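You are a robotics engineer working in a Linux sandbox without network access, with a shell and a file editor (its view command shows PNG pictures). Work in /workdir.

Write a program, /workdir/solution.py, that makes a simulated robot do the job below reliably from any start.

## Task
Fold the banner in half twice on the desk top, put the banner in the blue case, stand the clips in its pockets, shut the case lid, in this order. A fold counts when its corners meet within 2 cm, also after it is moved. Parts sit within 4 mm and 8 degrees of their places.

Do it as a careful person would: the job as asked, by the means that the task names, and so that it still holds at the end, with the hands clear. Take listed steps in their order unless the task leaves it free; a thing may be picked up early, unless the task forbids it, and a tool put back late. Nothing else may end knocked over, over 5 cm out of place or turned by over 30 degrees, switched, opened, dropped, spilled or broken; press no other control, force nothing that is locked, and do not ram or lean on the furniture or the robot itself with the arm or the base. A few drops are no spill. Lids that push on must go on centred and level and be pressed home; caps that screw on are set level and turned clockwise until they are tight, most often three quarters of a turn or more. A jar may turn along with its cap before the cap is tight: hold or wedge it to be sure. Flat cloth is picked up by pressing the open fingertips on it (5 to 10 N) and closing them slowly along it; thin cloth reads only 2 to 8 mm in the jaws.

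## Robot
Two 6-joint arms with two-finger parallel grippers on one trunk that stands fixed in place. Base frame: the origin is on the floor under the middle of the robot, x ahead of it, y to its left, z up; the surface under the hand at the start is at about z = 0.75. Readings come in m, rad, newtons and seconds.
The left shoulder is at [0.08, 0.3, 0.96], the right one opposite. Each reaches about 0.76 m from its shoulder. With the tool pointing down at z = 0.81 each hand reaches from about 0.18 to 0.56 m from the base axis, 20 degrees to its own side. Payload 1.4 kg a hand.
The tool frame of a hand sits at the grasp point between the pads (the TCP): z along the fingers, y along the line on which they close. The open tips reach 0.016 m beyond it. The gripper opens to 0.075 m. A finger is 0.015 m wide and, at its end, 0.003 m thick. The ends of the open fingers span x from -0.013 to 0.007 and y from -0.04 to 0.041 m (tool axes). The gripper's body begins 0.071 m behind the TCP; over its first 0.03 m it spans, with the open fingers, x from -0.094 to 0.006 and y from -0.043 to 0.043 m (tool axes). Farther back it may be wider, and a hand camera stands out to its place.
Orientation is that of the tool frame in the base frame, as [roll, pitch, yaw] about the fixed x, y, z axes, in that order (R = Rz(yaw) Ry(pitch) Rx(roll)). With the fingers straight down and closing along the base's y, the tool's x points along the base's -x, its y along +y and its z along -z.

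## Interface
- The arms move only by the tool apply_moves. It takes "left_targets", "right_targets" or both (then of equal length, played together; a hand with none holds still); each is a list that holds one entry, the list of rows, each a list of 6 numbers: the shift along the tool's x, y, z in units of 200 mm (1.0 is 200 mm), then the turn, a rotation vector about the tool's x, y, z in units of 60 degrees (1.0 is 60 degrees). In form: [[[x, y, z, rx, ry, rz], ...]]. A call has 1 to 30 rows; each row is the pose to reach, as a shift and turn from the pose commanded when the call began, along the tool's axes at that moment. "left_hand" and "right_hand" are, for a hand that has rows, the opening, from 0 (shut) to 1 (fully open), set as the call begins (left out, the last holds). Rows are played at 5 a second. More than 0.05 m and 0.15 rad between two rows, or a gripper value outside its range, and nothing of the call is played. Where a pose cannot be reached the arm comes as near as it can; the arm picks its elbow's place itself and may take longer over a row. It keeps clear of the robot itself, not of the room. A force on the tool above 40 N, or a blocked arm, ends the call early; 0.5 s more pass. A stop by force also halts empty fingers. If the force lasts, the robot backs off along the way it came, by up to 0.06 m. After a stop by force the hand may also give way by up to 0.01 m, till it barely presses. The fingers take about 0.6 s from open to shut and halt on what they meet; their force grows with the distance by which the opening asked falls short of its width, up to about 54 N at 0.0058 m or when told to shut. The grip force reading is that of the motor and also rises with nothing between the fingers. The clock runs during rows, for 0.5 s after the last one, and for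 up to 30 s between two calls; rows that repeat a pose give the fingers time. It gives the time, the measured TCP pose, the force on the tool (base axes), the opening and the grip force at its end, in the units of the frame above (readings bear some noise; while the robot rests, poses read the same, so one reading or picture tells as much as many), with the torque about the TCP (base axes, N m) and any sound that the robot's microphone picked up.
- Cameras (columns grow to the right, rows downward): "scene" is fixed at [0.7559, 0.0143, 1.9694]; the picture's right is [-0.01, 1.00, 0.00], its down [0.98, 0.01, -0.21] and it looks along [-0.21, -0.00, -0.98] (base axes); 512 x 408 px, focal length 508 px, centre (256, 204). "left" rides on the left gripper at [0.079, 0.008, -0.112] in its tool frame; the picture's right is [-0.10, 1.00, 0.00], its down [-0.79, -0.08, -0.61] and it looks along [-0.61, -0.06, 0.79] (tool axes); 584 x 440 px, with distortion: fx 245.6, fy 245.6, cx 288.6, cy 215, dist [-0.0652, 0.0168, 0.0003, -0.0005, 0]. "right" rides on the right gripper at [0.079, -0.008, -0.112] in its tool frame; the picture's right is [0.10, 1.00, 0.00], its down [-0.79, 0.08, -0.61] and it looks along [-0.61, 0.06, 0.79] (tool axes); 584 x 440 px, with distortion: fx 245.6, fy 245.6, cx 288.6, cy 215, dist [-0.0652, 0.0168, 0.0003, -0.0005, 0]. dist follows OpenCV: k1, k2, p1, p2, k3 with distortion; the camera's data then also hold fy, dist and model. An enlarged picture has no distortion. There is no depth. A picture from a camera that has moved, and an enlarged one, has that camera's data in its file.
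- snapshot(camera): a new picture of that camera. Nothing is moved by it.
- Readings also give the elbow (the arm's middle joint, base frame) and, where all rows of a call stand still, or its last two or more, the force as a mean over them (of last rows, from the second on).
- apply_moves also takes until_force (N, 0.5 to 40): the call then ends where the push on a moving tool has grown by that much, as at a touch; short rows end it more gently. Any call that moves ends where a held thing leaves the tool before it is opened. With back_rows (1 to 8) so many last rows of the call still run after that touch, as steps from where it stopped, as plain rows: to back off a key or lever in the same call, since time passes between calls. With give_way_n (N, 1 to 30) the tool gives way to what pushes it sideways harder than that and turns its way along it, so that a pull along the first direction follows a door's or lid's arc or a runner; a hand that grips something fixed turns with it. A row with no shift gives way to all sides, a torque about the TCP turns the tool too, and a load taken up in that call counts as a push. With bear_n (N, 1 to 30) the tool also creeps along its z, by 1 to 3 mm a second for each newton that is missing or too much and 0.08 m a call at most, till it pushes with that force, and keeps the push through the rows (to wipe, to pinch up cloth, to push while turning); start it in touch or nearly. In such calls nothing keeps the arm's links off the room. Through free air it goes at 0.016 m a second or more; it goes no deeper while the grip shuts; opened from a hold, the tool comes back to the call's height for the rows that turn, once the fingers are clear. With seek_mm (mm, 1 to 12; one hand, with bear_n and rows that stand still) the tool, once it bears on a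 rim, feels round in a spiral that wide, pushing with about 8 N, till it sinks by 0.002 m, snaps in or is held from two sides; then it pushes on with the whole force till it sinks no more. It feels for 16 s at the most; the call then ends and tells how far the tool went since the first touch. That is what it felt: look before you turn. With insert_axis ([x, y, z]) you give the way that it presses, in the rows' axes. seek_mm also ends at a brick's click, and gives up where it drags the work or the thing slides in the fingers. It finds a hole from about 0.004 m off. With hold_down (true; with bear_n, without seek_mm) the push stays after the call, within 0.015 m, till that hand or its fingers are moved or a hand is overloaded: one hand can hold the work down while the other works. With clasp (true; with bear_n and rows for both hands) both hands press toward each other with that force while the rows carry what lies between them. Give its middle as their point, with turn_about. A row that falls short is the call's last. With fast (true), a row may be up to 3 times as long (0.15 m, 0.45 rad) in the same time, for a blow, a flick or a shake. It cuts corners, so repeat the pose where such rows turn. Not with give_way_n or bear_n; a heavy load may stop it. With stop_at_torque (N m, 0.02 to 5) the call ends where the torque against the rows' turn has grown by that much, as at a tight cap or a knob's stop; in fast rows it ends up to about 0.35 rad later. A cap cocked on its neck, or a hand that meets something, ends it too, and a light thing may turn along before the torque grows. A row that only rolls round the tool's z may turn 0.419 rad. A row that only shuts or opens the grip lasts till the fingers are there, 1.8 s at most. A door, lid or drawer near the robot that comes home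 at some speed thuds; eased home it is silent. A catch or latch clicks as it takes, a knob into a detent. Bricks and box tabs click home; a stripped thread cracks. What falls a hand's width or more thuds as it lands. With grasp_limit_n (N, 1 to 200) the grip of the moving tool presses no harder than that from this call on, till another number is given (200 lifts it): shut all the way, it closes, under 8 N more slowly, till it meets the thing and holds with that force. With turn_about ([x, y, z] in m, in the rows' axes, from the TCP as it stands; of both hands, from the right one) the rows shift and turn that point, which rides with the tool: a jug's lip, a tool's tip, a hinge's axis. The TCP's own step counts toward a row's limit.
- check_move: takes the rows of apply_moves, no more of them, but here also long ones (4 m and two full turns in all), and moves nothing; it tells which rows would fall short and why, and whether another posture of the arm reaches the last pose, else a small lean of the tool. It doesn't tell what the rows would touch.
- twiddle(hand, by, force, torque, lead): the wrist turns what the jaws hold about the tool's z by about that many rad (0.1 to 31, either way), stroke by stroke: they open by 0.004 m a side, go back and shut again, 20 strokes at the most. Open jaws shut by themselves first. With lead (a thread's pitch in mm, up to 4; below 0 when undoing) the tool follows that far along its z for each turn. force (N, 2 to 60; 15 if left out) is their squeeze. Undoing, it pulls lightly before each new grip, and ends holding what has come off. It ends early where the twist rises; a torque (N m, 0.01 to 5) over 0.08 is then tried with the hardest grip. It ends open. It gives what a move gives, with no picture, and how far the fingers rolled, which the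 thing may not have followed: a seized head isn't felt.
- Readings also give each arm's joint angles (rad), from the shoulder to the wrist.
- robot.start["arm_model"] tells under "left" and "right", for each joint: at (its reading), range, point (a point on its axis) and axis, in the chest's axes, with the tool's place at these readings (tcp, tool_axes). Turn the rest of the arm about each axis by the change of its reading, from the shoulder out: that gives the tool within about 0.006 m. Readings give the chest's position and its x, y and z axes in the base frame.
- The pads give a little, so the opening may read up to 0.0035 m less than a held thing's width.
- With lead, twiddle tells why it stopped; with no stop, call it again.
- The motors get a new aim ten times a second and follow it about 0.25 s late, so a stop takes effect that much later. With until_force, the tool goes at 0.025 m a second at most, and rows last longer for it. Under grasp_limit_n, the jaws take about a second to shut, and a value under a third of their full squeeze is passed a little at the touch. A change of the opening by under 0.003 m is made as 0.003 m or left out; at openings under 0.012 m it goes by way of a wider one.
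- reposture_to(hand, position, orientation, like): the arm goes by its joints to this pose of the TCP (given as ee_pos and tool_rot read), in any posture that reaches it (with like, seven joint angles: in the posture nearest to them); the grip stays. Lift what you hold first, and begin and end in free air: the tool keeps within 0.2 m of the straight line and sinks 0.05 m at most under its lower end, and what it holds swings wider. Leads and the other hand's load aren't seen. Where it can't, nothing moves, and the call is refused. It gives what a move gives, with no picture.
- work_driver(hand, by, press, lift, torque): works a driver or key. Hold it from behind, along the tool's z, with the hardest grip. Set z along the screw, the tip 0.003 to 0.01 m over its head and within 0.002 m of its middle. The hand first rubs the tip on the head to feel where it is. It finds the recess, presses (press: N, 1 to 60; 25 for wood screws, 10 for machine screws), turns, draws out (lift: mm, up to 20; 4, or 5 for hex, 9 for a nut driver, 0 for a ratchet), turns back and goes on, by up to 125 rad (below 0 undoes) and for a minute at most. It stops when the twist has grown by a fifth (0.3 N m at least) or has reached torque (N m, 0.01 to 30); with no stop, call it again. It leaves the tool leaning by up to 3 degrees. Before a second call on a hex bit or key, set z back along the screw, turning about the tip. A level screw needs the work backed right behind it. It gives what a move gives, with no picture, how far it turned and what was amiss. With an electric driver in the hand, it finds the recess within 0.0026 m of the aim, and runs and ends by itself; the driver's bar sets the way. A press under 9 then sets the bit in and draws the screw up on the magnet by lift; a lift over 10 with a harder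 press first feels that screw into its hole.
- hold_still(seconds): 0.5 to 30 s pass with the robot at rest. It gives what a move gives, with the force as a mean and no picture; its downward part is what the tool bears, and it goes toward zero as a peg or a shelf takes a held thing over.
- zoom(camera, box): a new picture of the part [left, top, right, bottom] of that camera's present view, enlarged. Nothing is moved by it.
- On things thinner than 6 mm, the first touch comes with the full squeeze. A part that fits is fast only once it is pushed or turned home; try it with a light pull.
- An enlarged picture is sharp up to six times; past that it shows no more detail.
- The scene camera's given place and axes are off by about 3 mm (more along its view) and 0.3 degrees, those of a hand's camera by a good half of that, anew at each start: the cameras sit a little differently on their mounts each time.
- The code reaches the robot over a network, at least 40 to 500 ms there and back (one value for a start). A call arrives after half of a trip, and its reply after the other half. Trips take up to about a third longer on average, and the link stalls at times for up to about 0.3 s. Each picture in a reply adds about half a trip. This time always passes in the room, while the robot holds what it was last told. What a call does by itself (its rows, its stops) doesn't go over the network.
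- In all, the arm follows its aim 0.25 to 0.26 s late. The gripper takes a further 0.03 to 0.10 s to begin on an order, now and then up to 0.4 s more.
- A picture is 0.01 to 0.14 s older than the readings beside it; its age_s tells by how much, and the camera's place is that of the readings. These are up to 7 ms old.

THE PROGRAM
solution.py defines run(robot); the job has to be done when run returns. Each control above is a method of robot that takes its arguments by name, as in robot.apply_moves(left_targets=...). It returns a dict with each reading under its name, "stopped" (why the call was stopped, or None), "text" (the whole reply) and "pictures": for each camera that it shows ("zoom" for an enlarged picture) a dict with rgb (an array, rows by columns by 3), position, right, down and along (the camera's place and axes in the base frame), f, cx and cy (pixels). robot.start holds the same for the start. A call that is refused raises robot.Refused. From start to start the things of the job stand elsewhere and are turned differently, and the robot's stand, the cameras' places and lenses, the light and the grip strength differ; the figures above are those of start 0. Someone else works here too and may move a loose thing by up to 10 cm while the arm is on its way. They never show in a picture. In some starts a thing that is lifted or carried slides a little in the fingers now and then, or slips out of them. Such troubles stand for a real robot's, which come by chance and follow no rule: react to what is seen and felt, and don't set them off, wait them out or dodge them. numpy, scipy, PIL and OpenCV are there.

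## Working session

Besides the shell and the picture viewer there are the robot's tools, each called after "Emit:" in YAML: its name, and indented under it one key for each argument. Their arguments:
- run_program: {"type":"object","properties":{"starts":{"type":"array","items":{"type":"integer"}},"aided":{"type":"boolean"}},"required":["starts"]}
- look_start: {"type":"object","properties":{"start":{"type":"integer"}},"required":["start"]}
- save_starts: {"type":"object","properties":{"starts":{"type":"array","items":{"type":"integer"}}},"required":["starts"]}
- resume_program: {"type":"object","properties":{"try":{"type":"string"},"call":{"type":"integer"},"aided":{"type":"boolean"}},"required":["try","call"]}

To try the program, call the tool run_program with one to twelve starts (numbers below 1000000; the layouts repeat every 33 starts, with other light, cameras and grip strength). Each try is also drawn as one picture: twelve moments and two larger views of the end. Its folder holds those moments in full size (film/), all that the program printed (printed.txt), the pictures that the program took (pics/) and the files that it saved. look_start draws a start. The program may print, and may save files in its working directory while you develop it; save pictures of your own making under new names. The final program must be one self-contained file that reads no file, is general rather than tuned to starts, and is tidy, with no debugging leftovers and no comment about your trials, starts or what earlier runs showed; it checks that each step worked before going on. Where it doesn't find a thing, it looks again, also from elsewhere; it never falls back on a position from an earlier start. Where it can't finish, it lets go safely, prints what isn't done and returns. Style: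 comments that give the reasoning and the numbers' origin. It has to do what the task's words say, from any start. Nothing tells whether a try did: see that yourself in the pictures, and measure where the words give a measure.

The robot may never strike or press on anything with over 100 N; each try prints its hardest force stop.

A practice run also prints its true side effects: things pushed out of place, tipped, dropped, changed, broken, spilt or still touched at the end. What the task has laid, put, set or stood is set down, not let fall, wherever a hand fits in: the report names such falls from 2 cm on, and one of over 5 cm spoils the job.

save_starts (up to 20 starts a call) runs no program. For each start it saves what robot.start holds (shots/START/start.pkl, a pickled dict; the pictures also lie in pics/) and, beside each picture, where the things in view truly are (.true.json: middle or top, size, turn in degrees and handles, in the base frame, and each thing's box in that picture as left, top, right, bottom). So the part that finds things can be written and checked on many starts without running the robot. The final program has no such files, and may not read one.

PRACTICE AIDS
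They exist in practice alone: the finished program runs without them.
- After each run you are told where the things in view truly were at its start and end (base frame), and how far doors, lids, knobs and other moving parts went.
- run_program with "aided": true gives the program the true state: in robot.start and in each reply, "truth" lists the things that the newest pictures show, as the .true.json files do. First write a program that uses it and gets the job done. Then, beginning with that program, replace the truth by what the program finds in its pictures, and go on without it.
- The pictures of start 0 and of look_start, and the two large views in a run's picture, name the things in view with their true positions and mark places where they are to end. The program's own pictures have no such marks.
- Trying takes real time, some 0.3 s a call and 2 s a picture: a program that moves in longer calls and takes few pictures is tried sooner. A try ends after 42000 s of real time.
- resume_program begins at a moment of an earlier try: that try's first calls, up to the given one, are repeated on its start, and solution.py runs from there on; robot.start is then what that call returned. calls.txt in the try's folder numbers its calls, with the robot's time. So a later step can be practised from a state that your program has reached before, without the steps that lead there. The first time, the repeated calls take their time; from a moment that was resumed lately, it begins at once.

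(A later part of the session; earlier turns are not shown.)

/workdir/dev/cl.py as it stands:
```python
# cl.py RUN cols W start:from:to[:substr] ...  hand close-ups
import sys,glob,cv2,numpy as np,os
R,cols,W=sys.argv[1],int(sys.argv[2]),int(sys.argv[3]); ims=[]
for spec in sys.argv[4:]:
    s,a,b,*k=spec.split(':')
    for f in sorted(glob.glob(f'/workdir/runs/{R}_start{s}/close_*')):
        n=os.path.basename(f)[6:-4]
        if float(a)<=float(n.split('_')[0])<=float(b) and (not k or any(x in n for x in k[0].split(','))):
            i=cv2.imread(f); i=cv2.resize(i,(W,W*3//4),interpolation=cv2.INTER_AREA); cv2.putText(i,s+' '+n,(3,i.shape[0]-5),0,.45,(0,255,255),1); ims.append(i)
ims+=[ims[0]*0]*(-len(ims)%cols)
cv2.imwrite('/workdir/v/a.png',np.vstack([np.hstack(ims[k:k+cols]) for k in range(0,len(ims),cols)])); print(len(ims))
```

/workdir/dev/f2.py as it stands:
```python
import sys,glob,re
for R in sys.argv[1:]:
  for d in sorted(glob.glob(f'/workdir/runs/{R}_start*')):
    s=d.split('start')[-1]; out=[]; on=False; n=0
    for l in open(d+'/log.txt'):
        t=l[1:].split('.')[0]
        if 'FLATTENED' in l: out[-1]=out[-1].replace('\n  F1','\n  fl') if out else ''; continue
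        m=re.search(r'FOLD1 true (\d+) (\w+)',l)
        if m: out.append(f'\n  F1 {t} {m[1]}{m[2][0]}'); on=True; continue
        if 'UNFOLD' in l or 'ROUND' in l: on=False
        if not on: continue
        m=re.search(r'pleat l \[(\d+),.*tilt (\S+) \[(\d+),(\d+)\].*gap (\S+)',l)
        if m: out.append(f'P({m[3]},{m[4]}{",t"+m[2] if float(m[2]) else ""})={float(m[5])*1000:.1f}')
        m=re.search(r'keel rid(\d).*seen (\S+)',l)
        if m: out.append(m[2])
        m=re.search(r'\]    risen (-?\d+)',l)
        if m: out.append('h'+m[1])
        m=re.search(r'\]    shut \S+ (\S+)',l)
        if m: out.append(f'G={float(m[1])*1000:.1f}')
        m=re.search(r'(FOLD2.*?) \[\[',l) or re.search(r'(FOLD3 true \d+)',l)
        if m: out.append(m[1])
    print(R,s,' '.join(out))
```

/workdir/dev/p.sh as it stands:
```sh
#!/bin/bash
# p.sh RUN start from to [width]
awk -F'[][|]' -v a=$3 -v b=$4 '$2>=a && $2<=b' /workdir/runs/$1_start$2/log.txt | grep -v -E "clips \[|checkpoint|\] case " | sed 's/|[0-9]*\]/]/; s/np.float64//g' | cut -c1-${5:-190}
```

Emit:
run_program:
  starts: [189,180,175,178,167,168,181,182,190,191,171,169]
  aided: true

```text
start 189: the program ran to its end; ended at 761 s after 547 calls; force stops 1, the hardest at 40 N; side effects: none; picture: runs/055_start189/film.png
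truly, at the start (base frame, m): banner middle [0.439, 0.193, 0.768], its own corners [[0.354, 0.311, 0.776], [0.39, 0.231, 0.752], [0.498, 0.137, 0.751], [0.498, 0.192, 0.751]], 26% lying open; desk top top [0.485, 0.16, 0.75], turned -90.0 degrees; banner case top [0.416, -0.165, 0.754], turned -90.0 degrees; orange banner clip middle [0.589, 0.512, 0.765], turned 33.0 degrees; orange banner clip middle [0.233, 0.399, 0.765], turned -40.0 degrees; orange banner clip middle [0.422, 0.415, 0.765], turned -89.0 degrees; orange banner clip middle [0.348, 0.501, 0.765], turned 169.0 degrees; case lid middle [0.551, -0.165, 0.924], turned to 105.0 degrees (shut 0.0, open 105.0); blue case middle [0.385, -0.165, 0.772], turned -90.0 degrees; place card middle [0.3, -0.69, 0.751], turned -85.0 degrees; right cable flap middle [0.792, 0.401, 0.752], turned to -0.0 degrees (shut 0.0, open 100.0)
truly, at the end (base frame, m): banner middle [0.42, 0.198, 0.752], its own corners [[0.323, 0.381, 0.754], [0.345, 0.392, 0.758], [0.385, -0.005, 0.751], [0.382, -0.007, 0.753]], 49% lying open; desk top top [0.485, 0.16, 0.75], turned -90.0 degrees; banner case top [0.416, -0.165, 0.754], turned -90.0 degrees; orange banner clip middle [0.455, 0.617, 0.765], turned 39.0 degrees; orange banner clip middle [0.25, 0.612, 0.765], turned 59.0 degrees; orange banner clip middle [0.387, 0.615, 0.765], turned -135.0 degrees; orange banner clip middle [0.321, 0.614, 0.765], turned -129.0 degrees; case lid middle [0.551, -0.165, 0.924], turned to 105.0 degrees (shut 0.0, open 105.0); place card middle [0.3, -0.69, 0.751], turned -85.0 degrees; right cable flap middle [0.792, 0.401, 0.752], turned to -0.0 degrees (shut 0.0, open 100.0); blue case middle [0.385, -0.165, 0.772], turned -90.0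 degrees
truly, parts that move: case lid turns from 0 (shut) to 105 (open) degrees: 105 at the start, 105 to 105 on the way, 105 at the end; right cable flap turns from 0 (shut) to 100 (open) degrees: -0 at the start, -0 to -0 on the way, -0 at the end

start 180: the program ran to its end; ended at 770 s after 467 calls; force stops 0; side effects: none; picture: runs/055_start180/film.png
truly, at the start (base frame, m): banner middle [0.528, 0.272, 0.769], its own corners [[0.409, 0.361, 0.765], [0.458, 0.282, 0.752], [0.611, 0.252, 0.751], [0.631, 0.302, 0.751]], 26% lying open; desk top top [0.535, 0.16, 0.75], turned -90.0 degrees; banner case top [0.466, -0.165, 0.754], turned -90.0 degrees; orange banner clip middle [0.519, 0.491, 0.765], turned -46.0 degrees; orange banner clip middle [0.35, 0.499, 0.765], turned 120.0 degrees; orange banner clip middle [0.652, 0.567, 0.765], turned -68.0 degrees; orange banner clip middle [0.354, 0.616, 0.765], turned 48.0 degrees; case lid middle [0.601, -0.165, 0.924], turned to 105.0 degrees (shut 0.0, open 105.0); blue case middle [0.435, -0.165, 0.772], turned -90.0 degrees; sheet of paper middle [0.42, 0.972, 0.75], its own corners [[0.533, 1.115, 0.75], [0.323, 1.126, 0.75], [0.307, 0.829, 0.75], [0.517, 0.818, 0.75]], 100% lying open
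truly, at the end (base frame, m): banner middle [0.463, 0.209, 0.751], its own corners [[0.343, 0.422, 0.751], [0.524, 0.407, 0.753], [0.511, 0.0, 0.758], [0.32, 0.008, 0.751]], 81% lying open; desk top top [0.535, 0.16, 0.75], turned -90.0 degrees; banner case top [0.466, -0.165, 0.754], turned -90.0 degrees; orange banner clip middle [0.5, 0.613, 0.765], turned 36.0 degrees; orange banner clip middle [0.424, 0.61, 0.765], turned 40.0 degrees; orange banner clip middle [0.652, 0.567, 0.765], turned -68.0 degrees; orange banner clip middle [0.354, 0.616, 0.765], turned 48.0 degrees; case lid middle [0.601, -0.165, 0.924], turned to 105.0 degrees (shut 0.0, open 105.0); blue case middle [0.435, -0.165, 0.772], turned -90.0 degrees; right cable flap middle [0.842, 0.401, 0.752], turned to -0.0 degrees (shut 0.0, open 100.0)
truly, parts that move: case lid turns from 0 (shut) to 105 (open) degrees: 105 at the start, 105 to 105 on the way, 105 at the end; right cable flap turns from 0 (shut) to 100 (open) degrees: -0 at the start, -0 to -0 on the way, -0 at the end

start 175: the program ran to its end; ended at 761 s after 488 calls; force stops 0; side effects: banner is still touched; picture: runs/055_start175/film.png
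truly, at the start (base frame, m): banner middle [0.577, 0.201, 0.773], its own corners [[0.451, 0.269, 0.766], [0.519, 0.205, 0.751], [0.685, 0.155, 0.763], [0.591, 0.252, 0.796]], 22% lying open; desk top top [0.585, 0.06, 0.75], turned -90.0 degrees; banner case top [0.516, -0.265, 0.754], turned -90.0 degrees; orange banner clip middle [0.564, 0.467, 0.765], turned -133.0 degrees; orange banner clip middle [0.546, 0.291, 0.765], turned -87.0 degrees; orange banner clip middle [0.536, 0.391, 0.765], turned 101.0 degrees; orange banner clip middle [0.431, 0.424, 0.765], turned -120.0 degrees; case lid middle [0.651, -0.265, 0.924], turned to 105.0 degrees (shut 0.0, open 105.0); blue case middle [0.485, -0.265, 0.772], turned -90.0 degrees
truly, at the end (base frame, m): banner middle [0.549, 0.176, 0.756], its own corners [[0.501, 0.295, 0.797], [0.612, 0.402, 0.751], [0.381, 0.073, 0.758], [0.576, -0.06, 0.783]], 52% lying open; desk top top [0.585, 0.06, 0.75], turned -90.0 degrees; banner case top [0.516, -0.265, 0.754], turned -90.0 degrees; orange banner clip middle [0.564, 0.467, 0.765], turned -133.0 degrees; orange banner clip middle [0.49, 0.523, 0.765], turned -153.0 degrees; orange banner clip middle [0.424, 0.52, 0.765], turned -149.0 degrees; orange banner clip middle [0.356, 0.522, 0.765], turned -143.0 degrees; case lid middle [0.651, -0.265, 0.924], turned to 105.0 degrees (shut 0.0, open 105.0); blue case middle [0.485, -0.265, 0.772], turned -90.0 degrees
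truly, parts that move: case lid turns from 0 (shut) to 105 (open) degrees: 105 at the start, 105 to 105 on the way, 105 at the end; right cable flap turns from 0 (shut) to 100 (open) degrees: -0 at the start, -0 to -0 on the way, -0 at the end

start 178: the program ran to its end; ended at 760 s after 520 calls; force stops 0; side effects: none; picture: runs/055_start178/film.png
truly, at the start (base frame, m): banner middle [0.577, 0.269, 0.772], its own corners [[0.463, 0.358, 0.768], [0.511, 0.295, 0.751], [0.641, 0.271, 0.751], [0.55, 0.27, 0.801]], 23% lying open; desk top top [0.535, 0.21, 0.75], turned -90.0 degrees; banner case top [0.466, -0.115, 0.754], turned -90.0 degrees; orange banner clip middle [0.415, 0.672, 0.765], turned 101.0 degrees; orange banner clip middle [0.465, 0.528, 0.765], turned 62.0 degrees; orange banner clip middle [0.305, 0.642, 0.765], turned 136.0 degrees; orange banner clip middle [0.424, 0.595, 0.765], turned -1.0 degrees; case lid middle [0.601, -0.115, 0.924], turned to 105.0 degrees (shut 0.0, open 105.0); blue case middle [0.435, -0.115, 0.772], turned -90.0 degrees; place card middle [0.35, -0.64, 0.751], turned -85.0 degrees
truly, at the end (base frame, m): banner middle [0.436, 0.255, 0.753], its own corners [[0.369, 0.445, 0.751], [0.371, 0.439, 0.759], [0.382, 0.063, 0.752], [0.379, 0.064, 0.751]], 46% lying open; desk top top [0.535, 0.21, 0.75], turned -90.0 degrees; banner case top [0.466, -0.115, 0.754], turned -90.0 degrees; orange banner clip middle [0.415, 0.672, 0.765], turned 101.0 degrees; orange banner clip middle [0.549, 0.667, 0.765], turned 37.0 degrees; orange banner clip middle [0.305, 0.642, 0.765], turned 136.0 degrees; orange banner clip middle [0.483, 0.659, 0.765], turned 41.0 degrees; case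 lid middle [0.601, -0.115, 0.924], turned to 105.0 degrees (shut 0.0, open 105.0); place card middle [0.35, -0.64, 0.751], turned -85.0 degrees; blue case middle [0.435, -0.115, 0.772], turned -90.0 degrees
truly, parts that move: case lid turns from 0 (shut) to 105 (open) degrees: 105 at the start, 105 to 105 on the way, 105 at the end; right cable flap turns from 0 (shut) to 100 (open) degrees: -0 at the start, -0 to -0 on the way, -0 at the end

start 167: the program ran to its end; ended at 760 s after 520 calls; force stops 1, the hardest at 40 N; side effects: banner is still touched; picture: runs/055_start167/film.png
truly, at the start (base frame, m): banner middle [0.403, 0.177, 0.772], its own corners [[0.264, 0.204, 0.766], [0.35, 0.17, 0.751], [0.477, 0.211, 0.751], [0.357, 0.166, 0.805]], 22% lying open; desk top top [0.485, 0.06, 0.75], turned -90.0 degrees; banner case top [0.416, -0.265, 0.754], turned -90.0 degrees; orange banner clip middle [0.333, 0.458, 0.765], turned 155.0 degrees; orange banner clip middle [0.248, 0.49, 0.765], turned 132.0 degrees; orange banner clip middle [0.393, 0.419, 0.765], turned -73.0 degrees; orange banner clip middle [0.65, 0.471, 0.765], turned 80.0 degrees; case lid middle [0.551, -0.265, 0.924], turned to 105.0 degrees (shut 0.0, open 105.0); blue case middle [0.385, -0.265, 0.772], turned -90.0 degrees; sheet of paper middle [0.37, 0.872, 0.75], its own corners [[0.483, 1.015, 0.75], [0.273, 1.026, 0.75], [0.257, 0.729, 0.75], [0.467, 0.718, 0.75]], 100% lying open; sheet of paper middle [0.455, 0.903, 0.751], its own corners [[0.61, 0.809, 0.75], [0.596, 1.018, 0.75], [0.3, 0.997, 0.751], [0.314, 0.788, 0.751]], 100% lying open
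truly, at the end (base frame, m): banner middle [0.249, 0.121, 0.967], its own corners [[0.253, -0.048, 1.113], [0.227, -0.085, 0.838], [0.232, 0.304, 0.812], [0.243, 0.319, 1.083]], 8% lying open; desk top top [0.485, 0.06, 0.75], turned -90.0 degrees; banner case top [0.416, -0.265, 0.754], turned -90.0 degrees; orange banner clip middle [0.307, 0.521, 0.765], turned -138.0 degrees; orange banner clip middle [0.248, 0.49, 0.765], turned 132.0 degrees; orange banner clip middle [0.379, 0.523, 0.765], turned -145.0 degrees; orange banner clip middle [0.65, 0.471, 0.765], turned 80.0 degrees; case lid middle [0.551, -0.265, 0.924], turned to 105.0 degrees (shut 0.0, open 105.0); blue case middle [0.385, -0.265, 0.772], turned -90.0 degrees
truly, parts that move: case lid turns from 0 (shut) to 105 (open) degrees: 105 at the start, 105 to 105 on the way, 105 at the end; right cable flap turns from 0 (shut) to 100 (open) degrees: -0 at the start, -0 to -0 on the way, -0 at the end

start 168: the program ran to its end; ended at 761 s after 542 calls; force stops 0; side effects: banner is still touched; picture: runs/055_start168/film.png
truly, at the start (base frame, m): banner middle [0.485, 0.092, 0.773], its own corners [[0.355, 0.111, 0.76], [0.431, 0.087, 0.751], [0.589, 0.081, 0.751], [0.458, 0.128, 0.796]], 23% lying open; desk top top [0.535, 0.01, 0.75], turned -90.0 degrees; banner case top [0.466, -0.315, 0.754], turned -90.0 degrees; orange banner clip middle [0.365, 0.334, 0.765], turned -121.0 degrees; orange banner clip middle [0.458, 0.289, 0.765], turned -152.0 degrees; orange banner clip middle [0.317, 0.443, 0.765], turned 8.0 degrees; orange banner clip middle [0.527, 0.344, 0.765], turned 117.0 degrees; case lid middle [0.601, -0.315, 0.924], turned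 to 105.0 degrees (shut 0.0, open 105.0); blue case middle [0.435, -0.315, 0.772], turned -90.0 degrees
truly, at the end (base frame, m): banner middle [0.384, -0.127, 1.061], its own corners [[0.39, -0.026, 1.116], [0.388, -0.142, 1.249], [0.355, -0.081, 0.887], [0.43, -0.132, 0.834]], 12% lying open; desk top top [0.535, 0.01, 0.75], turned -90.0 degrees; banner case top [0.466, -0.315, 0.754], turned -90.0 degrees; orange banner clip middle [0.377, 0.47, 0.765], turned -153.0 degrees; orange banner clip middle [0.434, 0.468, 0.765], turned -159.0 degrees; orange banner clip middle [0.317, 0.443, 0.765], turned 8.0 degrees; orange banner clip middle [0.495, 0.463, 0.765], turned -160.0 degrees; case lid middle [0.601, -0.315, 0.924], turned to 105.0 degrees (shut 0.0, open 105.0); blue case middle [0.435, -0.315, 0.772], turned -90.0 degrees
truly, parts that move: case lid turns from 0 (shut) to 105 (open) degrees: 105 at the start, 105 to 105 on the way, 105 at the end; right cable flap turns from 0 (shut) to 100 (open) degrees: -0 at the start, -0 to -0 on the way, -0 at the end

start 181: the program ran to its end; ended at 761 s after 497 calls; force stops 0; side effects: banner is still touched; picture: runs/055_start181/film.png
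truly, at the start (base frame, m): banner middle [0.549, -0.15, 0.768], its own corners [[0.43, -0.039, 0.76], [0.481, -0.119, 0.752], [0.619, -0.169, 0.751], [0.628, -0.154, 0.779]], 30% lying open; desk top top [0.535, -0.19, 0.75], turned -90.0 degrees; banner case top [0.466, -0.515, 0.754], turned -90.0 degrees; orange banner clip middle [0.374, 0.218, 0.765], turned 79.0 degrees; orange banner clip middle [0.294, 0.238, 0.765], turned 21.0 degrees; orange banner clip middle [0.278, 0.095, 0.765], turned -92.0 degrees; orange banner clip middle [0.437, 0.115, 0.765], turned 17.0 degrees; case lid middle [0.601, -0.515, 0.924], turned to 105.0 degrees (shut 0.0, open 105.0); blue case middle [0.435, -0.515, 0.772], turned -90.0 degrees; sheet of paper middle [0.42, 0.622, 0.75], its own corners [[0.533, 0.765, 0.75], [0.323, 0.776, 0.75], [0.307, 0.479, 0.75], [0.517, 0.468, 0.75]], 100% lying open; sheet of paper middle [0.505, 0.653, 0.751], its own corners [[0.66, 0.559, 0.75], [0.646, 0.768, 0.75], [0.35, 0.747, 0.751], [0.364, 0.538, 0.751]], 100% lying open; wipes canister middle [0.795, 0.492, 0.963], turned 57.0 degrees
truly, at the end (base frame, m): banner middle [0.44, -0.033, 0.753], its own corners [[0.383, -0.239, 0.772], [0.392, -0.227, 0.759], [0.375, 0.176, 0.751], [0.375, 0.171, 0.752]], 50% lying open; desk top top [0.535, -0.19, 0.75], turned -90.0 degrees; banner case top [0.466, -0.515, 0.754], turned -90.0 degrees; orange banner clip middle [0.404, 0.219, 0.765], turned 77.0 degrees; orange banner clip middle [0.288, 0.271, 0.765], turned -8.0 degrees; orange banner clip middle [0.426, 0.275, 0.765], turned -4.0 degrees; orange banner clip middle [0.495, 0.278, 0.765], turned -3.0 degrees; case lid middle [0.601, -0.515, 0.924], turned to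 105.0 degrees (shut 0.0, open 105.0); blue case middle [0.435, -0.515, 0.772], turned -90.0 degrees; right cable flap middle [0.842, 0.051, 0.752], turned to -0.0 degrees (shut 0.0, open 100.0)
truly, parts that move: case lid turns from 0 (shut) to 105 (open) degrees: 105 at the start, 105 to 105 on the way, 105 at the end; right cable flap turns from 0 (shut) to 100 (open) degrees: -0 at the start, -0 to -0 on the way, -0 at the end

start 182: the program ran to its end; ended at 761 s after 447 calls; force stops 0; side effects: banner is still touched; picture: runs/055_start182/film.png
truly, at the start (base frame, m): banner middle [0.473, -0.062, 0.767], its own corners [[0.359, 0.042, 0.765], [0.396, -0.042, 0.752], [0.55, -0.094, 0.751], [0.605, 0.002, 0.751]], 32% lying open; desk top top [0.535, -0.19, 0.75], turned -90.0 degrees; banner case top [0.466, -0.515, 0.754], turned -90.0 degrees; orange banner clip middle [0.312, 0.105, 0.765], turned 25.0 degrees; orange banner clip middle [0.349, 0.289, 0.765], turned 149.0 degrees; orange banner clip middle [0.544, 0.289, 0.765], turned 135.0 degrees; orange banner clip middle [0.513, 0.181, 0.765], turned 71.0 degrees; case lid middle [0.601, -0.515, 0.924], turned to 105.0 degrees (shut 0.0, open 105.0); blue case middle [0.435, -0.515, 0.772], turned -90.0 degrees; sheet of paper middle [0.42, 0.622, 0.75], its own corners [[0.533, 0.765, 0.75], [0.323, 0.776, 0.75], [0.307, 0.479, 0.75], [0.517, 0.468, 0.75]], 100% lying open; sheet of paper middle [0.505, 0.653, 0.751], its own corners [[0.66, 0.559, 0.75], [0.646, 0.768, 0.75], [0.35, 0.747, 0.751], [0.364, 0.538, 0.751]], 100% lying open; wipes canister middle [0.795, 0.492, 0.963], turned 57.0 degrees
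truly, at the end (base frame, m): banner middle [0.448, -0.036, 0.752], its own corners [[0.509, 0.17, 0.759], [0.322, 0.171, 0.751], [0.327, -0.246, 0.752], [0.514, -0.239, 0.752]], 77% lying open; desk top top [0.535, -0.19, 0.75], turned -90.0 degrees; banner case top [0.466, -0.515, 0.754], turned -90.0 degrees; orange banner clip middle [0.416, 0.276, 0.765], turned -4.0 degrees; orange banner clip middle [0.349, 0.289, 0.765], turned 149.0 degrees; orange banner clip middle [0.544, 0.289, 0.765], turned 135.0 degrees; orange banner clip middle [0.296, 0.345, 0.765], turned 11.0 degrees; case lid middle [0.601, -0.515, 0.924], turned to 105.0 degrees (shut 0.0, open 105.0); blue case middle [0.435, -0.515, 0.772], turned -90.0 degrees; right cable flap middle [0.842, 0.051, 0.752], turned to -0.0 degrees (shut 0.0, open 100.0)
truly, parts that move: case lid turns from 0 (shut) to 105 (open) degrees: 105 at the start, 105 to 105 on the way, 105 at the end; right cable flap turns from 0 (shut) to 100 (open) degrees: -0 at the start, -0 to -0 on the way, -0 at the end

start 190: the program ran to its end; ended at 760 s after 428 calls; force stops 0; side effects: none; picture: runs/055_start190/film.png
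truly, at the start (base frame, m): banner middle [0.464, 0.173, 0.767], its own corners [[0.341, 0.253, 0.765], [0.407, 0.184, 0.752], [0.567, 0.149, 0.751], [0.47, 0.186, 0.788]], 28% lying open; desk top top [0.485, 0.06, 0.75], turned -90.0 degrees; banner case top [0.416, -0.265, 0.754], turned -90.0 degrees; orange banner clip middle [0.309, 0.467, 0.765], turned 144.0 degrees; orange banner clip middle [0.372, 0.279, 0.765], turned -51.0 degrees; orange banner clip middle [0.502, 0.327, 0.765], turned -53.0 degrees; orange banner clip middle [0.52, 0.458, 0.765], turned 37.0 degrees; case lid middle [0.551, -0.265, 0.924], turned to 105.0 degrees (shut 0.0, open 105.0); blue case middle [0.385, -0.265, 0.772], turned -90.0 degrees; sheet of paper middle [0.37, 0.872, 0.75], its own corners [[0.483, 1.015, 0.75], [0.273, 1.026, 0.75], [0.257, 0.729, 0.75], [0.467, 0.718, 0.75]], 100% lying open; sheet of paper middle [0.455, 0.903, 0.751], its own corners [[0.61, 0.809, 0.75], [0.596, 1.018, 0.75], [0.3, 0.997, 0.751], [0.314, 0.788, 0.751]], 100% lying open
truly, at the end (base frame, m): banner middle [0.43, 0.162, 0.752], its own corners [[0.367, 0.35, 0.768], [0.362, 0.352, 0.751], [0.365, -0.031, 0.751], [0.366, -0.028, 0.753]], 48% lying open; desk top top [0.485, 0.06, 0.75], turned -90.0 degrees; banner case top [0.416, -0.265, 0.754], turned -90.0 degrees; orange banner clip middle [0.309, 0.467, 0.765], turned 144.0 degrees; orange banner clip middle [0.345, 0.526, 0.765], turned 39.0 degrees; orange banner clip middle [0.415, 0.525, 0.765], turned 33.0 degrees; orange banner clip middle [0.251, 0.525, 0.765], turned 47.0 degrees; case lid middle [0.551, -0.265, 0.924], turned to 105.0 degrees (shut 0.0, open 105.0); blue case middle [0.385, -0.265, 0.772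], turned -90.0 degrees; place card middle [0.3, -0.79, 0.751], turned -85.0 degrees
truly, parts that move: case lid turns from 0 (shut) to 105 (open) degrees: 105 at the start, 105 to 105 on the way, 105 at the end; right cable flap turns from 0 (shut) to 100 (open) degrees: -0 at the start, -0 to -0 on the way, -0 at the end

start 191: the program ran to its end; ended at 761 s after 499 calls; force stops 0; side effects: banner is still touched; picture: runs/055_start191/film.png
truly, at the start (base frame, m): banner middle [0.555, 0.253, 0.772], its own corners [[0.44, 0.336, 0.768], [0.499, 0.275, 0.751], [0.638, 0.195, 0.754], [0.591, 0.291, 0.783]], 21% lying open; desk top top [0.535, 0.11, 0.75], turned -90.0 degrees; banner case top [0.466, -0.215, 0.754], turned -90.0 degrees; orange banner clip middle [0.275, 0.472, 0.765], turned 53.0 degrees; orange banner clip middle [0.322, 0.56, 0.765], turned 99.0 degrees; orange banner clip middle [0.498, 0.387, 0.765], turned -23.0 degrees; orange banner clip middle [0.469, 0.463, 0.765], turned 40.0 degrees; case lid middle [0.601, -0.215, 0.924], turned to 105.0 degrees (shut 0.0, open 105.0); blue case middle [0.435, -0.215, 0.772], turned -90.0 degrees
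truly, at the end (base frame, m): banner middle [0.207, 0.23, 0.924], its own corners [[0.243, 0.422, 0.8], [0.21, 0.386, 1.011], [0.209, 0.026, 1.002], [0.211, 0.04, 0.79]], 10% lying open; desk top top [0.535, 0.11, 0.75], turned -90.0 degrees; banner case top [0.466, -0.215, 0.754], turned -90.0 degrees; orange banner clip middle [0.394, 0.577, 0.765], turned 41.0 degrees; orange banner clip middle [0.322, 0.56, 0.765], turned 99.0 degrees; orange banner clip middle [0.533, 0.581, 0.765], turned 31.0 degrees; orange banner clip middle [0.46, 0.581, 0.765], turned 36.0 degrees; case lid middle [0.601, -0.215, 0.924], turned to 105.0 degrees (shut 0.0, open 105.0); blue case middle [0.435, -0.215, 0.772], turned -90.0 degrees
truly, parts that move: case lid turns from 0 (shut) to 105 (open) degrees: 105 at the start, 105 to 105 on the way, 105 at the end; right cable flap turns from 0 (shut) to 100 (open) degrees: -0 at the start, -0 to -0 on the way, -0 at the end

start 171: the program ran to its end; ended at 765 s after 491 calls; force stops 0; side effects: banner is still touched; picture: runs/055_start171/film.png
truly, at the start (base frame, m): banner middle [0.586, 0.134, 0.766], its own corners [[0.461, 0.215, 0.751], [0.523, 0.143, 0.752], [0.676, 0.11, 0.751], [0.687, 0.161, 0.754]], 29% lying open; desk top top [0.535, 0.06, 0.75], turned -90.0 degrees; banner case top [0.466, -0.265, 0.754], turned -90.0 degrees; orange banner clip middle [0.454, 0.322, 0.765], turned 140.0 degrees; orange banner clip middle [0.333, 0.47, 0.765], turned 138.0 degrees; orange banner clip middle [0.721, 0.351, 0.765], turned -114.0 degrees; orange banner clip middle [0.581, 0.269, 0.765], turned 169.0 degrees; case lid middle [0.601, -0.265, 0.924], turned to 105.0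 degrees (shut 0.0, open 105.0); blue case middle [0.435, -0.265, 0.772], turned -90.0 degrees
truly, at the end (base frame, m): banner middle [0.407, 0.115, 0.754], its own corners [[0.33, 0.205, 0.76], [0.335, 0.201, 0.76], [0.324, 0.197, 0.751], [0.333, 0.202, 0.758]], 24% lying open; desk top top [0.535, 0.06, 0.75], turned -90.0 degrees; banner case top [0.466, -0.265, 0.754], turned -90.0 degrees; orange banner clip middle [0.375, 0.523, 0.765], turned -144.0 degrees; orange banner clip middle [0.333, 0.47, 0.765], turned 138.0 degrees; orange banner clip middle [0.721, 0.351, 0.765], turned -114.0 degrees; orange banner clip middle [0.446, 0.524, 0.765], turned -60.0 degrees; case lid middle [0.601, -0.265, 0.924], turned to 105.0 degrees (shut 0.0, open 105.0); blue case middle [0.435, -0.265, 0.772], turned -90.0 degrees
truly, parts that move: case lid turns from 0 (shut) to 105 (open) degrees: 105 at the start, 105 to 105 on the way, 105 at the end; right cable flap turns from 0 (shut) to 100 (open) degrees: -0 at the start, -0 to -0 on the way, -0 at the end

start 169: the program ran to its end; ended at 763 s after 433 calls; force stops 0; side effects: none; picture: runs/055_start169/film.png
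truly, at the start (base frame, m): banner middle [0.518, 0.002, 0.77], its own corners [[0.384, 0.037, 0.776], [0.457, -0.007, 0.75], [0.636, -0.019, 0.751], [0.621, 0.103, 0.752]], 25% lying open; desk top top [0.585, -0.14, 0.75], turned -90.0 degrees; banner case top [0.516, -0.465, 0.754], turned -90.0 degrees; orange banner clip middle [0.538, 0.104, 0.765], turned 60.0 degrees; orange banner clip middle [0.405, 0.137, 0.765], turned 7.0 degrees; orange banner clip middle [0.371, 0.272, 0.765], turned 7.0 degrees; orange banner clip middle [0.447, 0.213, 0.765], turned -106.0 degrees; case lid middle [0.651, -0.465, 0.924], turned to 105.0 degrees (shut 0.0, open 105.0); blue case middle [0.485, -0.465, 0.772], turned -90.0 degrees; sheet of paper middle [0.47, 0.672, 0.75], its own corners [[0.583, 0.815, 0.75], [0.373, 0.826, 0.75], [0.357, 0.529, 0.75], [0.567, 0.518, 0.75]], 100% lying open; sheet of paper middle [0.555, 0.703, 0.751], its own corners [[0.71, 0.609, 0.75], [0.696, 0.818, 0.75], [0.4, 0.797, 0.751], [0.414, 0.588, 0.751]], 100% lying open
truly, at the end (base frame, m): banner middle [0.513, -0.464, 0.756], its own corners [[0.437, -0.371, 0.756], [0.44, -0.374, 0.757], [0.435, -0.374, 0.755], [0.436, -0.373, 0.756]], 26% lying open; desk top top [0.585, -0.14, 0.75], turned -90.0 degrees; banner case top [0.516, -0.465, 0.754], turned -90.0 degrees; orange banner clip middle [0.566, 0.32, 0.765], turned 3.0 degrees; orange banner clip middle [0.388, -0.496, 0.769], turned -89.0 degrees; orange banner clip middle [0.388, -0.374, 0.769], turned -91.0 degrees; orange banner clip middle [0.388, -0.434, 0.769], turned 89.0 degrees; case lid middle [0.651, -0.465, 0.924], turned to 105.0 degrees (shut 0.0, open 105.0); sheet of paper middle [0.47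, 0.672, 0.75], its own corners [[0.583, 0.815, 0.75], [0.373, 0.826, 0.75], [0.357, 0.529, 0.75], [0.567, 0.518, 0.75]], 100% lying open; right cable flap middle [0.892, 0.101, 0.752], turned to -0.0 degrees (shut 0.0, open 100.0); blue case middle [0.485, -0.465, 0.772], turned -90.0 degrees; sheet of paper middle [0.555, 0.703, 0.751], its own corners [[0.71, 0.609, 0.75], [0.696, 0.818, 0.75], [0.4, 0.797, 0.751], [0.414, 0.588, 0.751]], 100% lying open
truly, parts that move: case lid turns from 0 (shut) to 105 (open) degrees: 105 at the start, 105 to 105 on the way, 105 at the end; right cable flap turns from 0 (shut) to 100 (open) degrees: -0 at the start, -0 to -0 on the way, -0 at the end
```

```bash
cd /workdir; python3 dev/f2.py 055 2>&1 | cut -c1-230; cat dev/seq.sh; dev/seq.sh 055 2>&1 | cut -c1-420
```

```text
055 167 
  F1 350 48T P(60,36)=2.0 [25,25] P(38,11)=0.0 P(38,11)=0.0 
  fl 414 34F
055 168 
  F1 416 8T P(60,36)=2.7 [36,39] h7 G=3.2 [37,41] h8 G=2.9 h8 G=0.0 h4 G=2.1 FOLD2 103 tail -30 15
055 169 
  F1 388 5T P(60,36,t0.3)=2.3 [30,29] P(39,5)=3.6 [39,35] h8 G=3.6 h4 G=2.0 FOLD2 152 tail 8 10 h6 G=2.6 FOLD3 true 5
055 171 
  F1 639 14T P(60,36)=2.2 [35,36] h5 G=4.1 [36,37] h12 G=3.3 h7 G=2.2
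055 175 
055 178 
  F1 710 10T P(60,36)=2.1 [31,17] P(38,5)=2.1 [33,28]
055 180 
055 181 
  F1 272 8T P(60,36,t0.5)=2.4 [26,26] P(42,8)=3.6 [28,36] h5 G=2.8 h7 G=1.8 FOLD2 148 tail 1 51 h3 G=2.8 FOLD3 true 39
055 182 
  F1 333 14F
055 189 
  F1 558 7T P(60,36)=1.6 [39,20] P(38,4)=2.0 [35,31] h6 G=2.0 
  fl 637 10T P(59,35)=2.0 [36,22] P(38,4)=2.0 [32,30] h6 G=2.7 [43,39] h9 G=2.3 
  fl 748 26F
055 190 
  F1 424 13F 
  F1 735 18T P(60,36)=2.2
055 191 
  F1 554 18F
#!/bin/bash
# seq.sh RUN: event sequence per start
for d in /workdir/runs/$1_start*; do echo -n "${d##*start}: "; grep -E "FOLD[123] |FORCED|UNFOLD|FLATTENED|RIDGE|DRAW|Traceback|CASE MOVED|checkpoint (stowed|clips)|ROUND" $d/log.txt | sed -E 's/^\[([0-9]+)\.[0-9]\|[0-9]+\] */\1 /; s/ top-bottom.*//; s/ \[\[.*//; s/ROUND //; s/checkpoint //; s/ true//; s/FLATTENED.*/flat/; s/FOLD/F/; s/ True/+/; s/ False/-/; s/diagonal/D/; s/turn/t/; s/UNF(OLD)?/U/; s/^[0-9]+ (t|U|flat)/\1/' | tr '\n' ';' ; echo; done
167: 61 D- back;t- back;t+ front;350 F1 48+;400 RIDGE 0 not held;414 F1 34-;flat;U+;435 D+ back;608 D- back;
168: 88 D- front;t+ back;t- front;t+ back;416 F1 8+;559 F2 103 tail -30 15;U-;566 D+ front;743 D- back;
169: 103 D- front;t+ back;388 F1 5+;552 F2 152 tail 8 10;580 F3 5+;580 stowed 334;
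171: 75 D- front;244 D+ front;t- back;t- front;t- back;639 F1 14+;
175: 103 D- front;t- front;492 D- front;656 D+ back;
178: 63 D- back;96 D+ front;294 D- front;t+ back;t- back;t- back;t+ front;625 F1 not laid;U-;t+ back;710 F1 10+;
180: 70 D- front;t+ back;t+ back;t- back;t+ back;t+ front;530 F1 not laid;U-;t+ back;t+ back;t- back;t- back;t+ front;t+ front;
181: 70 D- front;t+ back;272 F1 8+;410 F2 148 tail 1 51;434 F3 39-;477 D- front;t- back;t+ front;t- back;
182: 70 D- front;t- front;t+ back;333 F1 14-;U+;499 D+ back;t+ front;t+ back;
189: 97 D- back;t+ back;t- front;t+ back;416 F1 not laid;U-;t- front;t- front;t- front;558 F1 7+;623 RIDGE 1 not held;637 F1 10+;flat;748 F1 26-;flat;
190: 96 D- back;t+ front;t- back;t+ front;424 F1 13-;U+;t+ front;735 F1 18+;
191: 79 D- back;270 D+ front;t- back;t+ front;t- back;554 F1 18-;U+;t- front;
```

```bash
cd /workdir; for s in 178:590:630 180:490:535 189:380:420 167:290:360; do IFS=: read a b c <<< $s; echo "== $a"; dev/p.sh 055 $a $b $c 200; done; grep -c "BEND" runs/055*/log.txt; grep -h "BEND\|nearly" runs/055*/log.txt | head
```

```text
== 178
[590.8] sheet [308,246] 0.04 w 418 d [241,241,239,236,238] ext [246,416] corners [('7', 88), ('0', 95)] A 0.098
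[590.8]   TRUE 0:[1,204,1] 3:[-1,-210,5] 1:[207,193,7] 2:[191,-210,5]
[590.8] plan ([('[449,451]', 90, 0), ('[465,43]', 93, 0.45)], '[350,248]') 5.0
[613.0] pleat l [449,451] yaw 90 tilt 0.0 [60,36]  press 0,-1,1 shut -2,-1,0 risen 0,1,0 nipped 1,2,3 gap 0.0021 
[613.0] pleat r [465,43] yaw 93 tilt 0.5 [60,36]  press -4,-6,4 shut -3,-10,4 risen -3,-2,4 nipped -1,-1,5 gap 0.0 
[619.2] pleat r [465,43] yaw 93 tilt 0.5 [60,36]  risen -1,1,-0 nipped -1,2,-0 gap 0.0 
[625.4] FOLD1 not laid
[625.4] sheet [321,252] 0.0 w 415 d [214,224,233,237,238] ext [242,420] corners [('6', 89), ('0', 96)] A 0.093
[625.4] UNFOLD False
[625.4] sheet [321,252] 0.0 w 415 d [214,224,233,237,238] ext [242,420] corners [('5', 89), ('0', 96)] A 0.093
[625.4]   TRUE 0:[1,203,1] 3:[-1,-209,5] 1:[176,199,6] 2:[186,-207,2]
[625.4] ROUND turn True back
== 180
[514.8] pleat l [480,448] yaw 86 tilt 0.0 [60,36]  press -1,2,-1 shut -2,2,-1 risen 1,-0,1 nipped 2,-0,2 gap 0.0021 
[514.8] pleat r [462,37] yaw 89 tilt 0.3 [60,36]  press 12,7,3 shut 14,9,4 risen -7,-6,7 nipped -16,-18,-9 gap 0.0 
[518.9] STOP row 1 (right hand): the arm was blocked ([0.4798, 0.0581, 0.766], [0.2, 0.9, 2.7], [0.68, 1.44, 0.0, 0.31, 1.2, 1.3, -0.83], 1, [0.0, 0.0, 0.0, 0.0, 0.0, 0.0])
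[521.6] pleat r [462,37] yaw 89 tilt 0.3 [60,36]  risen -28,-23,-40 nipped 0,0,0 gap 0.0 
[524.2] BEND ELBOW right 0.661
[530.5] FOLD1 not laid
[530.5] sheet [344,256] -0.05 w 412 d [211,222,235,248,249] ext [260,414] corners [('6', 91), ('1', 92)] A 0.093
[530.5] UNFOLD False
[530.5] sheet [344,256] -0.05 w 412 d [212,222,235,248,249] ext [260,414] corners [('6', 91), ('1', 92)] A 0.093
[530.5]   TRUE 0:[-1,202,1] 3:[-2,-206,1] 1:[150,190,6] 2:[208,-209,8]
[530.5] ROUND turn True back
== 189
[403.3] pleat l [420,522] yaw 91 tilt 0.0 [60,36]  press 1,-1,1 shut 5,-1,0 risen 0,1,-2 nipped -0,-0,-1 gap 0.0 
[403.3] pleat r [436,113] yaw 84 tilt 0.5 [60,36]  press -4,-9,6 shut -5,-16,6 risen 6,8,-9 nipped 8,10,-10 gap 0.0 
[409.5] pleat l [420,522] yaw 91 tilt 0.0 [60,36]  risen 0,-0,-1 nipped -0,-0,-0 gap 0.0 
[409.5] pleat r [436,113] yaw 84 tilt 0.5 [60,36]  risen 6,3,-8 nipped 6,-1,1 gap 0.0 
[410.5] REFUSED row 1 steps farther than a row can; nothing moved
[410.5] BEND ELBOW right 0.286
[410.5] STOP stopped (right hand): the arm was blocked ([0.4578, 0.15, 0.7889], [-8.1, -8.8, 0.5], [0.81, 1.21, 0.0, 0.74, 0.7, 1.27, -0.62], 0, [0])
[416.9] FOLD1 not laid
[416.9] sheet [289,308] 0.11 w 409 d [257,260,260,259,255] ext [262,416] corners [('9', 91), ('4', 91)] A 0.105
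[416.9] UNFOLD False
[416.9] sheet [289,308] 0.11 w 409 d [257,259,260,259,255] ext [262,416] corners [('9', 91), ('4', 91)] A 0.105
[416.9]   TRUE 1:[8,196,10] 2:[1,-203,1] 0:[219,203,2] 3:[212,-200,8]
[416.9] ROUND turn False front
== 167
[293.5]    shaken [[1,2,-25],[1,2,-4],[1,-38,-6],[3,-39,-24]] [218,404,176,411]
[310.6] sheet [279,180] 0.05 w 419 d [246,242,238,237,238] ext [250,419] corners [('3', 91), ('5', 89)] A 0.1
[310.6]   TRUE 0:[0,207,2] 3:[1,-206,5] 1:[211,206,2] 2:[182,-207,5]
[310.6] plan ([('[418,394]', 92, 0), ('[438,-20]', 92, 0)], '[350,157]') 1.5
[330.8] pleat l [418,394] yaw 92 tilt 0.0 [60,36]  press 2,-1,-0 shut -1,-1,-0 risen 0,-0,1 nipped 1,-0,2 gap 0.0019 
[330.8] pleat r [438,-20] yaw 92 tilt 0.0 [60,36]  press -1,-1,2 shut -3,-1,2 risen -0,0,-0 nipped -0,-0,0 gap 0.0022 
[336.8]    still [[-2,206,-134],[10,192,-134],[20,-221,-105],[-3,-205,-133]] span 381
[342.9]    down [[-128,201,-10],[-128,186,-12],[-73,-226,-12],[-125,-209,-8]] span 379
[350.2] sheet [358,158] 0.01 w 411 d [149,148,149,151,148] ext [154,427] corners [('3', 93), ('1', 105)] A 0.062
[350.2] FOLD1 true 48 True top-bottom l,r ['[0,14,2]', '[-45,15,4]'] [[-1,202,3],[-1,188,1],[47,-223,1],[2,-208,5]]
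runs/055_start167/log.txt:5
runs/055_start168/log.txt:10
runs/055_start169/log.txt:0
runs/055_start171/log.txt:3
runs/055_start175/log.txt:0
runs/055_start178/log.txt:4
runs/055_start180/log.txt:7
runs/055_start181/log.txt:0
runs/055_start182/log.txt:5
runs/055_start189/log.txt:9
runs/055_start190/log.txt:0
runs/055_start191/log.txt:1
[178.5|1097] BEND ELBOW left 0.628
[220.0|1509] BEND ELBOW left 0.578
[369.5|2363] BEND ELBOW left 0.487
[394.1|2482] BEND ELBOW left 0.571
[602.1|4394] BEND ELBOW left 0.641
[83.5|229] BEND ELBOW left 0.564
[192.2|1076] BEND ELBOW left 0.565
[238.3|1551] BEND ELBOW left 0.475
[284.3|1792] BEND ELBOW left 0.581
[328.7|2038] BEND ELBOW left 0.344
```

```bash
cd /workdir; for s in 168:416:562 181:272:440 189:558:750; do IFS=: read a b c <<< $s; echo "== $a"; dev/p.sh 055 $a $b $c 170 | grep -v "sheet\|checkpoint\|case \["; done
```

```text
== 168
[416.2] FOLD1 true 8 True top-bottom l,r ['[7,4,0]', '[-2,-2,1]'] [[7,208,1],[0,204,1],[-1,-209,2],[1,-207,1]]
[429.5] pleat l [503,142] yaw 0 tilt 0.0 [60,36]  press -1,-4,2 shut 2,-5,2 risen -0,0,-0 nipped -0,-0,1 gap 0.0027 
[434.9] BEND ELBOW left 0.473
[434.9] STOP row 8 (left hand): the arm was blocked ([0.1667, 0.4763, 0.999], [-1.9, -3.4, -2.5], [-0.98, -0.03, 0.0, 1.79, 1.44, 1.61, -0.08], 8, [1.73, 1.67, -0.7, 0.02
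[437.6] STOP row 1 (left hand): the arm was blocked ([0.1659, 0.4798, 0.9989], [-1.7, -1.8, -2.5], [-0.99, 0.04, 0.0, 1.74, 1.49, 1.61, -0.09], 1, [-0.03, 0.02, -0.02, 0.
[440.5]   keel rid0 [[5,188,1],[0,184,1],[-2,-190,2],[0,-188,1]] [0, 0] seen [36,39]
[444.3]    hover l [-1,0,-2]
[452.9]    ironed [-3,2,5] 0.0269
[455.5]    risen 7 [1,0,1]
[458.5]    shut [1,0,2] 0.0032
[458.5]   keel left [[9,188,1],[4,184,1],[2,-189,2],[4,-188,1]] [0.0032, 0.04]
[464.4]   keel rid1 [[5,188,1],[0,184,1],[-1,-189,2],[1,-188,1]] [0, 0] seen [37,41]
[469.9]    hover r [3,2,2]
[479.2]    ironed [0,1,7] 0.0272
[481.1]    risen 8 [0,0,1]
[485.4]    shut [0,-1,-1] 0.0029
[485.4]   keel right [[7,187,1],[4,183,1],[2,-190,2],[4,-189,1]] [0.0402, 0.0029]
[489.3]    hover l [-1,1,-1]
[498.9]    ironed [-1,0,5] 0.0275
[501.7]    risen 8 [1,0,0]
[505.9]    shut [1,0,2] 0.0
[505.9]   keel miss [[8,189,1],[5,185,1],[2,-187,2],[4,-186,1]] [0.0, 0.0029]
[509.2]    risen 4 [0,0,0]
[513.3]    shut [2,-1,4] 0.0021
[513.3]   keel left [[13,187,1],[10,184,1],[2,-188,2],[4,-186,1]] [0.0021, 0.0029]
[513.3] plan [389,149] [(0.0, 0.75), (0.75, 0.0)] ('[432,263]', -1.5) 1.3
[526.9]    still [[-7,-59,-206],[-9,-57,-200],[-2,-66,-204],[-5,-61,-205]] span 112
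[540.3] TEXT 394 left hand out of reach, approached as far as the arm can: row 4 (row 4: the arm would meet the other arm; short by 0.006 m and 0.017 rad)
[542.5]    down [[-165,-92,-9],[-165,-92,-8],[-153,-100,-10],[-160,-94,-10]] span 103
[543.9] TEXT 398 left hand out of reach, approached as far as the arm can: row 1 (row 1: the arm would meet the other arm; short by 0.009 m and 0.035 rad)
[545.2] TEXT 399 left hand out of reach, approached as far as the arm can: row 1 (row 1: the arm would meet the other arm; short by 0.024 m and 0.052 rad)
[546.0] TEXT 400 left hand out of reach, approached as far as the arm can: row 1 (row 1: the arm would meet the other arm; short by 0.019 m and 0.087 rad)
[546.8] TEXT 401 left hand out of reach, approached as far as the arm can: row 1 (row 1: the arm would meet the other arm; short by 0.031 m and 0.14 rad)
[549.0] BEND ELBOW left 0.539
[556.9]    opened 16 [[31,-121,2],[32,-121,3],[46,-126,1],[37,-123,1]]
[559.6]    FOLD2 103 tail -30 15 [[42,-117,2],[44,-116,4],[57,-119,1],[48,-118,1]]
[559.6] TEXT 410 right hand out of reach, approached as far as the arm can: row 1 (row 1: the arm can't take that pose from this posture; short by 0.0 m and 0.052 rad)
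== 181
[272.7] FOLD1 true 8 True top-bottom l,r ['[1,-8,1]', '[-1,-3,1]'] [[-2,210,1],[-1,202,2],[-2,-207,2],[-1,-204,1]]
[292.2] pleat l [522,-33] yaw 0 tilt 0.5 [60,36]  press 3,6,4 shut 2,14,4 risen 0,-2,-2 nipped 1,-1,-2 gap 0.0024 
[300.0]   keel rid0 [[-2,197,1],[-1,189,2],[-1,-195,2],[-1,-193,1]] [0, 0] seen [26,26]
[316.7] pleat l [386,-33] yaw -1 tilt 0.0 [42,8]  press 0,2,1 shut 1,1,1 risen 0,1,-1 nipped -0,-0,0 gap 0.0036 
[323.0]   keel rid1 [[-2,192,1],[-1,184,2],[-3,-189,2],[0,-189,1]] [0, 0] seen [28,36]
[328.4]    hover r [-2,-3,-2]
[339.9]    ironed [1,3,6] 0.028
[343.7]    risen 5 [-2,0,-1]
[345.9]    shut [0,2,1] 0.0028
[345.9]   keel right [[5,190,1],[6,182,2],[-18,-167,1],[0,-180,1]] [0.0396, 0.0028]
[350.3]    hover l [0,0,-1]
[360.7]    ironed [0,0,5] 0.0276
[364.4]    risen 7 [1,1,0]
[368.9]    shut [1,0,4] 0.0018
[368.9]   keel left [[27,193,1],[28,187,2],[-20,-164,1],[0,-178,1]] [0.0018, 0.0028]
[368.9] plan [401,-29] [(0.15, 0.75), (0.6, 0.3)] ('[362,160]', -1.2) 1.9
[385.2]    still [[2,-62,-206],[0,-59,-195],[1,-101,-175],[3,-63,-204]] span 113
[397.0]    down [[-185,-75,-13],[-178,-75,-12],[-150,-112,-13],[-179,-79,-13]] span 115
[407.9]    opened 51 [[7,-78,1],[14,-77,2],[43,-114,1],[13,-81,1]]
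[410.8]    FOLD2 148 tail 1 51 [[7,-78,1],[14,-77,2],[43,-114,1],[13,-81,1]]
[415.1]    risen 3 [-1,1,0]
[417.3]    shut [-1,1,0] 0.0028
[428.7]    inside 39 [[-37,102,6],[-35,99,7],[-64,78,21],[-37,99,5]]
[434.8] STOWED x [-61,120] y [-103,109] rim [107,108]
[434.8] FOLD3 true 39 False [[-1,-59,6],[2,-57,7],[21,-87,21],[2,-59,5]]
[434.8]   ban stowed [[399,-414,6],[401,-417,7],[372,-438,21],[399,-417,5]] 0.28 25 [4,38,38,3]
== 189
[558.9] FOLD1 true 7 True top-bottom l,r ['[0,7,0]', '[-4,4,3]'] [[-1,208,5],[-1,201,5],[3,-207,1],[-2,-203,4]]
[566.3] STOP row 1 (left hand): the held thing left the tool
[572.8] pleat l [466,195] yaw -1 tilt 0.0 [60,36]  press -1,1,1 shut 5,0,1 risen 0,1,0 nipped -1,-2,2 gap 0.0016 
[580.8]   keel rid0 [[2,196,6],[-2,192,7],[3,-197,1],[0,-194,3]] [0, 0] seen [39,20]
[594.3] pleat l [475,199] yaw 2 tilt 0.0 [38,4]  press -1,-2,0 shut -2,-1,1 risen -0,-1,-1 nipped -0,-1,1 gap 0.002 
[600.7]   keel rid0 [[1,191,5],[-2,186,7],[2,-193,1],[-1,-189,3]] [0, 0] seen [35,31]
[604.5]    hover l [0,0,-1]
[612.7]    ironed [-2,1,5] 0.0269
[614.5]    risen 6 [0,0,0]
[618.0]    shut [5,-1,3] 0.002
[618.0]   keel left [[5,190,3],[6,190,2],[11,-196,1],[3,-186,3]] [0.002, 0.0398]
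[623.7] RIDGE 1 not held
[637.8] FOLD1 true 10 True top-bottom l,r ['[1,5,0]', '[-8,5,2]'] [[1,208,6],[0,203,6],[8,-209,1],[0,-204,3]]
[637.8] FLATTENED [410,422] 2
[651.8] pleat l [488,199] yaw 2 tilt 0.0 [59,35]  press 0,-0,1 shut 6,-1,0 risen 0,0,0 nipped 0,-2,2 gap 0.002 
[658.2]   keel rid0 [[0,196,5],[-1,192,5],[4,-197,1],[-1,-191,3]] [0, 0] seen [36,22]
[672.1] pleat l [499,204] yaw 3 tilt 0.0 [38,4]  press -1,-0,1 shut 0,-0,1 risen -0,-1,1 nipped -0,-2,2 gap 0.002 
[678.7]   keel rid0 [[1,192,5],[0,189,5],[5,-194,1],[-1,-188,3]] [0, 0] seen [32,30]
[683.1]    hover l [0,0,-1]
[693.4]    ironed [-2,0,5] 0.0273
[695.1]    risen 6 [-1,1,-1]
[698.2]    shut [-2,1,4] 0.0027
[698.2]   keel left [[0,182,3],[-3,171,6],[9,-194,1],[2,-187,3]] [0.0027, 0.0749]
[704.0]   keel rid1 [[1,188,3],[-2,176,6],[6,-188,1],[-1,-182,3]] [0, 0] seen [43,39]
[709.6]    hover r [0,0,-2]
[720.2]    ironed [1,1,6] 0.0269
[723.6]    risen 9 [1,1,0]
[727.9]    shut [1,3,4] 0.0023
[727.9]   keel right [[-24,150,1],[-1,170,8],[12,-191,1],[6,-185,3]] [0.0398, 0.0023]
[748.7] FOLD1 true 26 False top-bottom l,r ['[24,8,4]', '[-5,-1,1]'] [[-1,200,3],[23,208,7],[5,-205,1],[0,-206,2]]
[748.7] FLATTENED [413,419] 0
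```

```bash
cd /workdir; python3 dev/cl.py 055 5 300 168:444:459 168:469:486 168:489:506 181:328:346 181:350:369 189:604:619; cp v/a.png v/a1.png;  python3 dev/cl.py 055 5 300 189:683:699 189:709:728 171:640:765:_h 169:440:500:_h; cp v/a.png v/a2.png
```

```text
30
35
```

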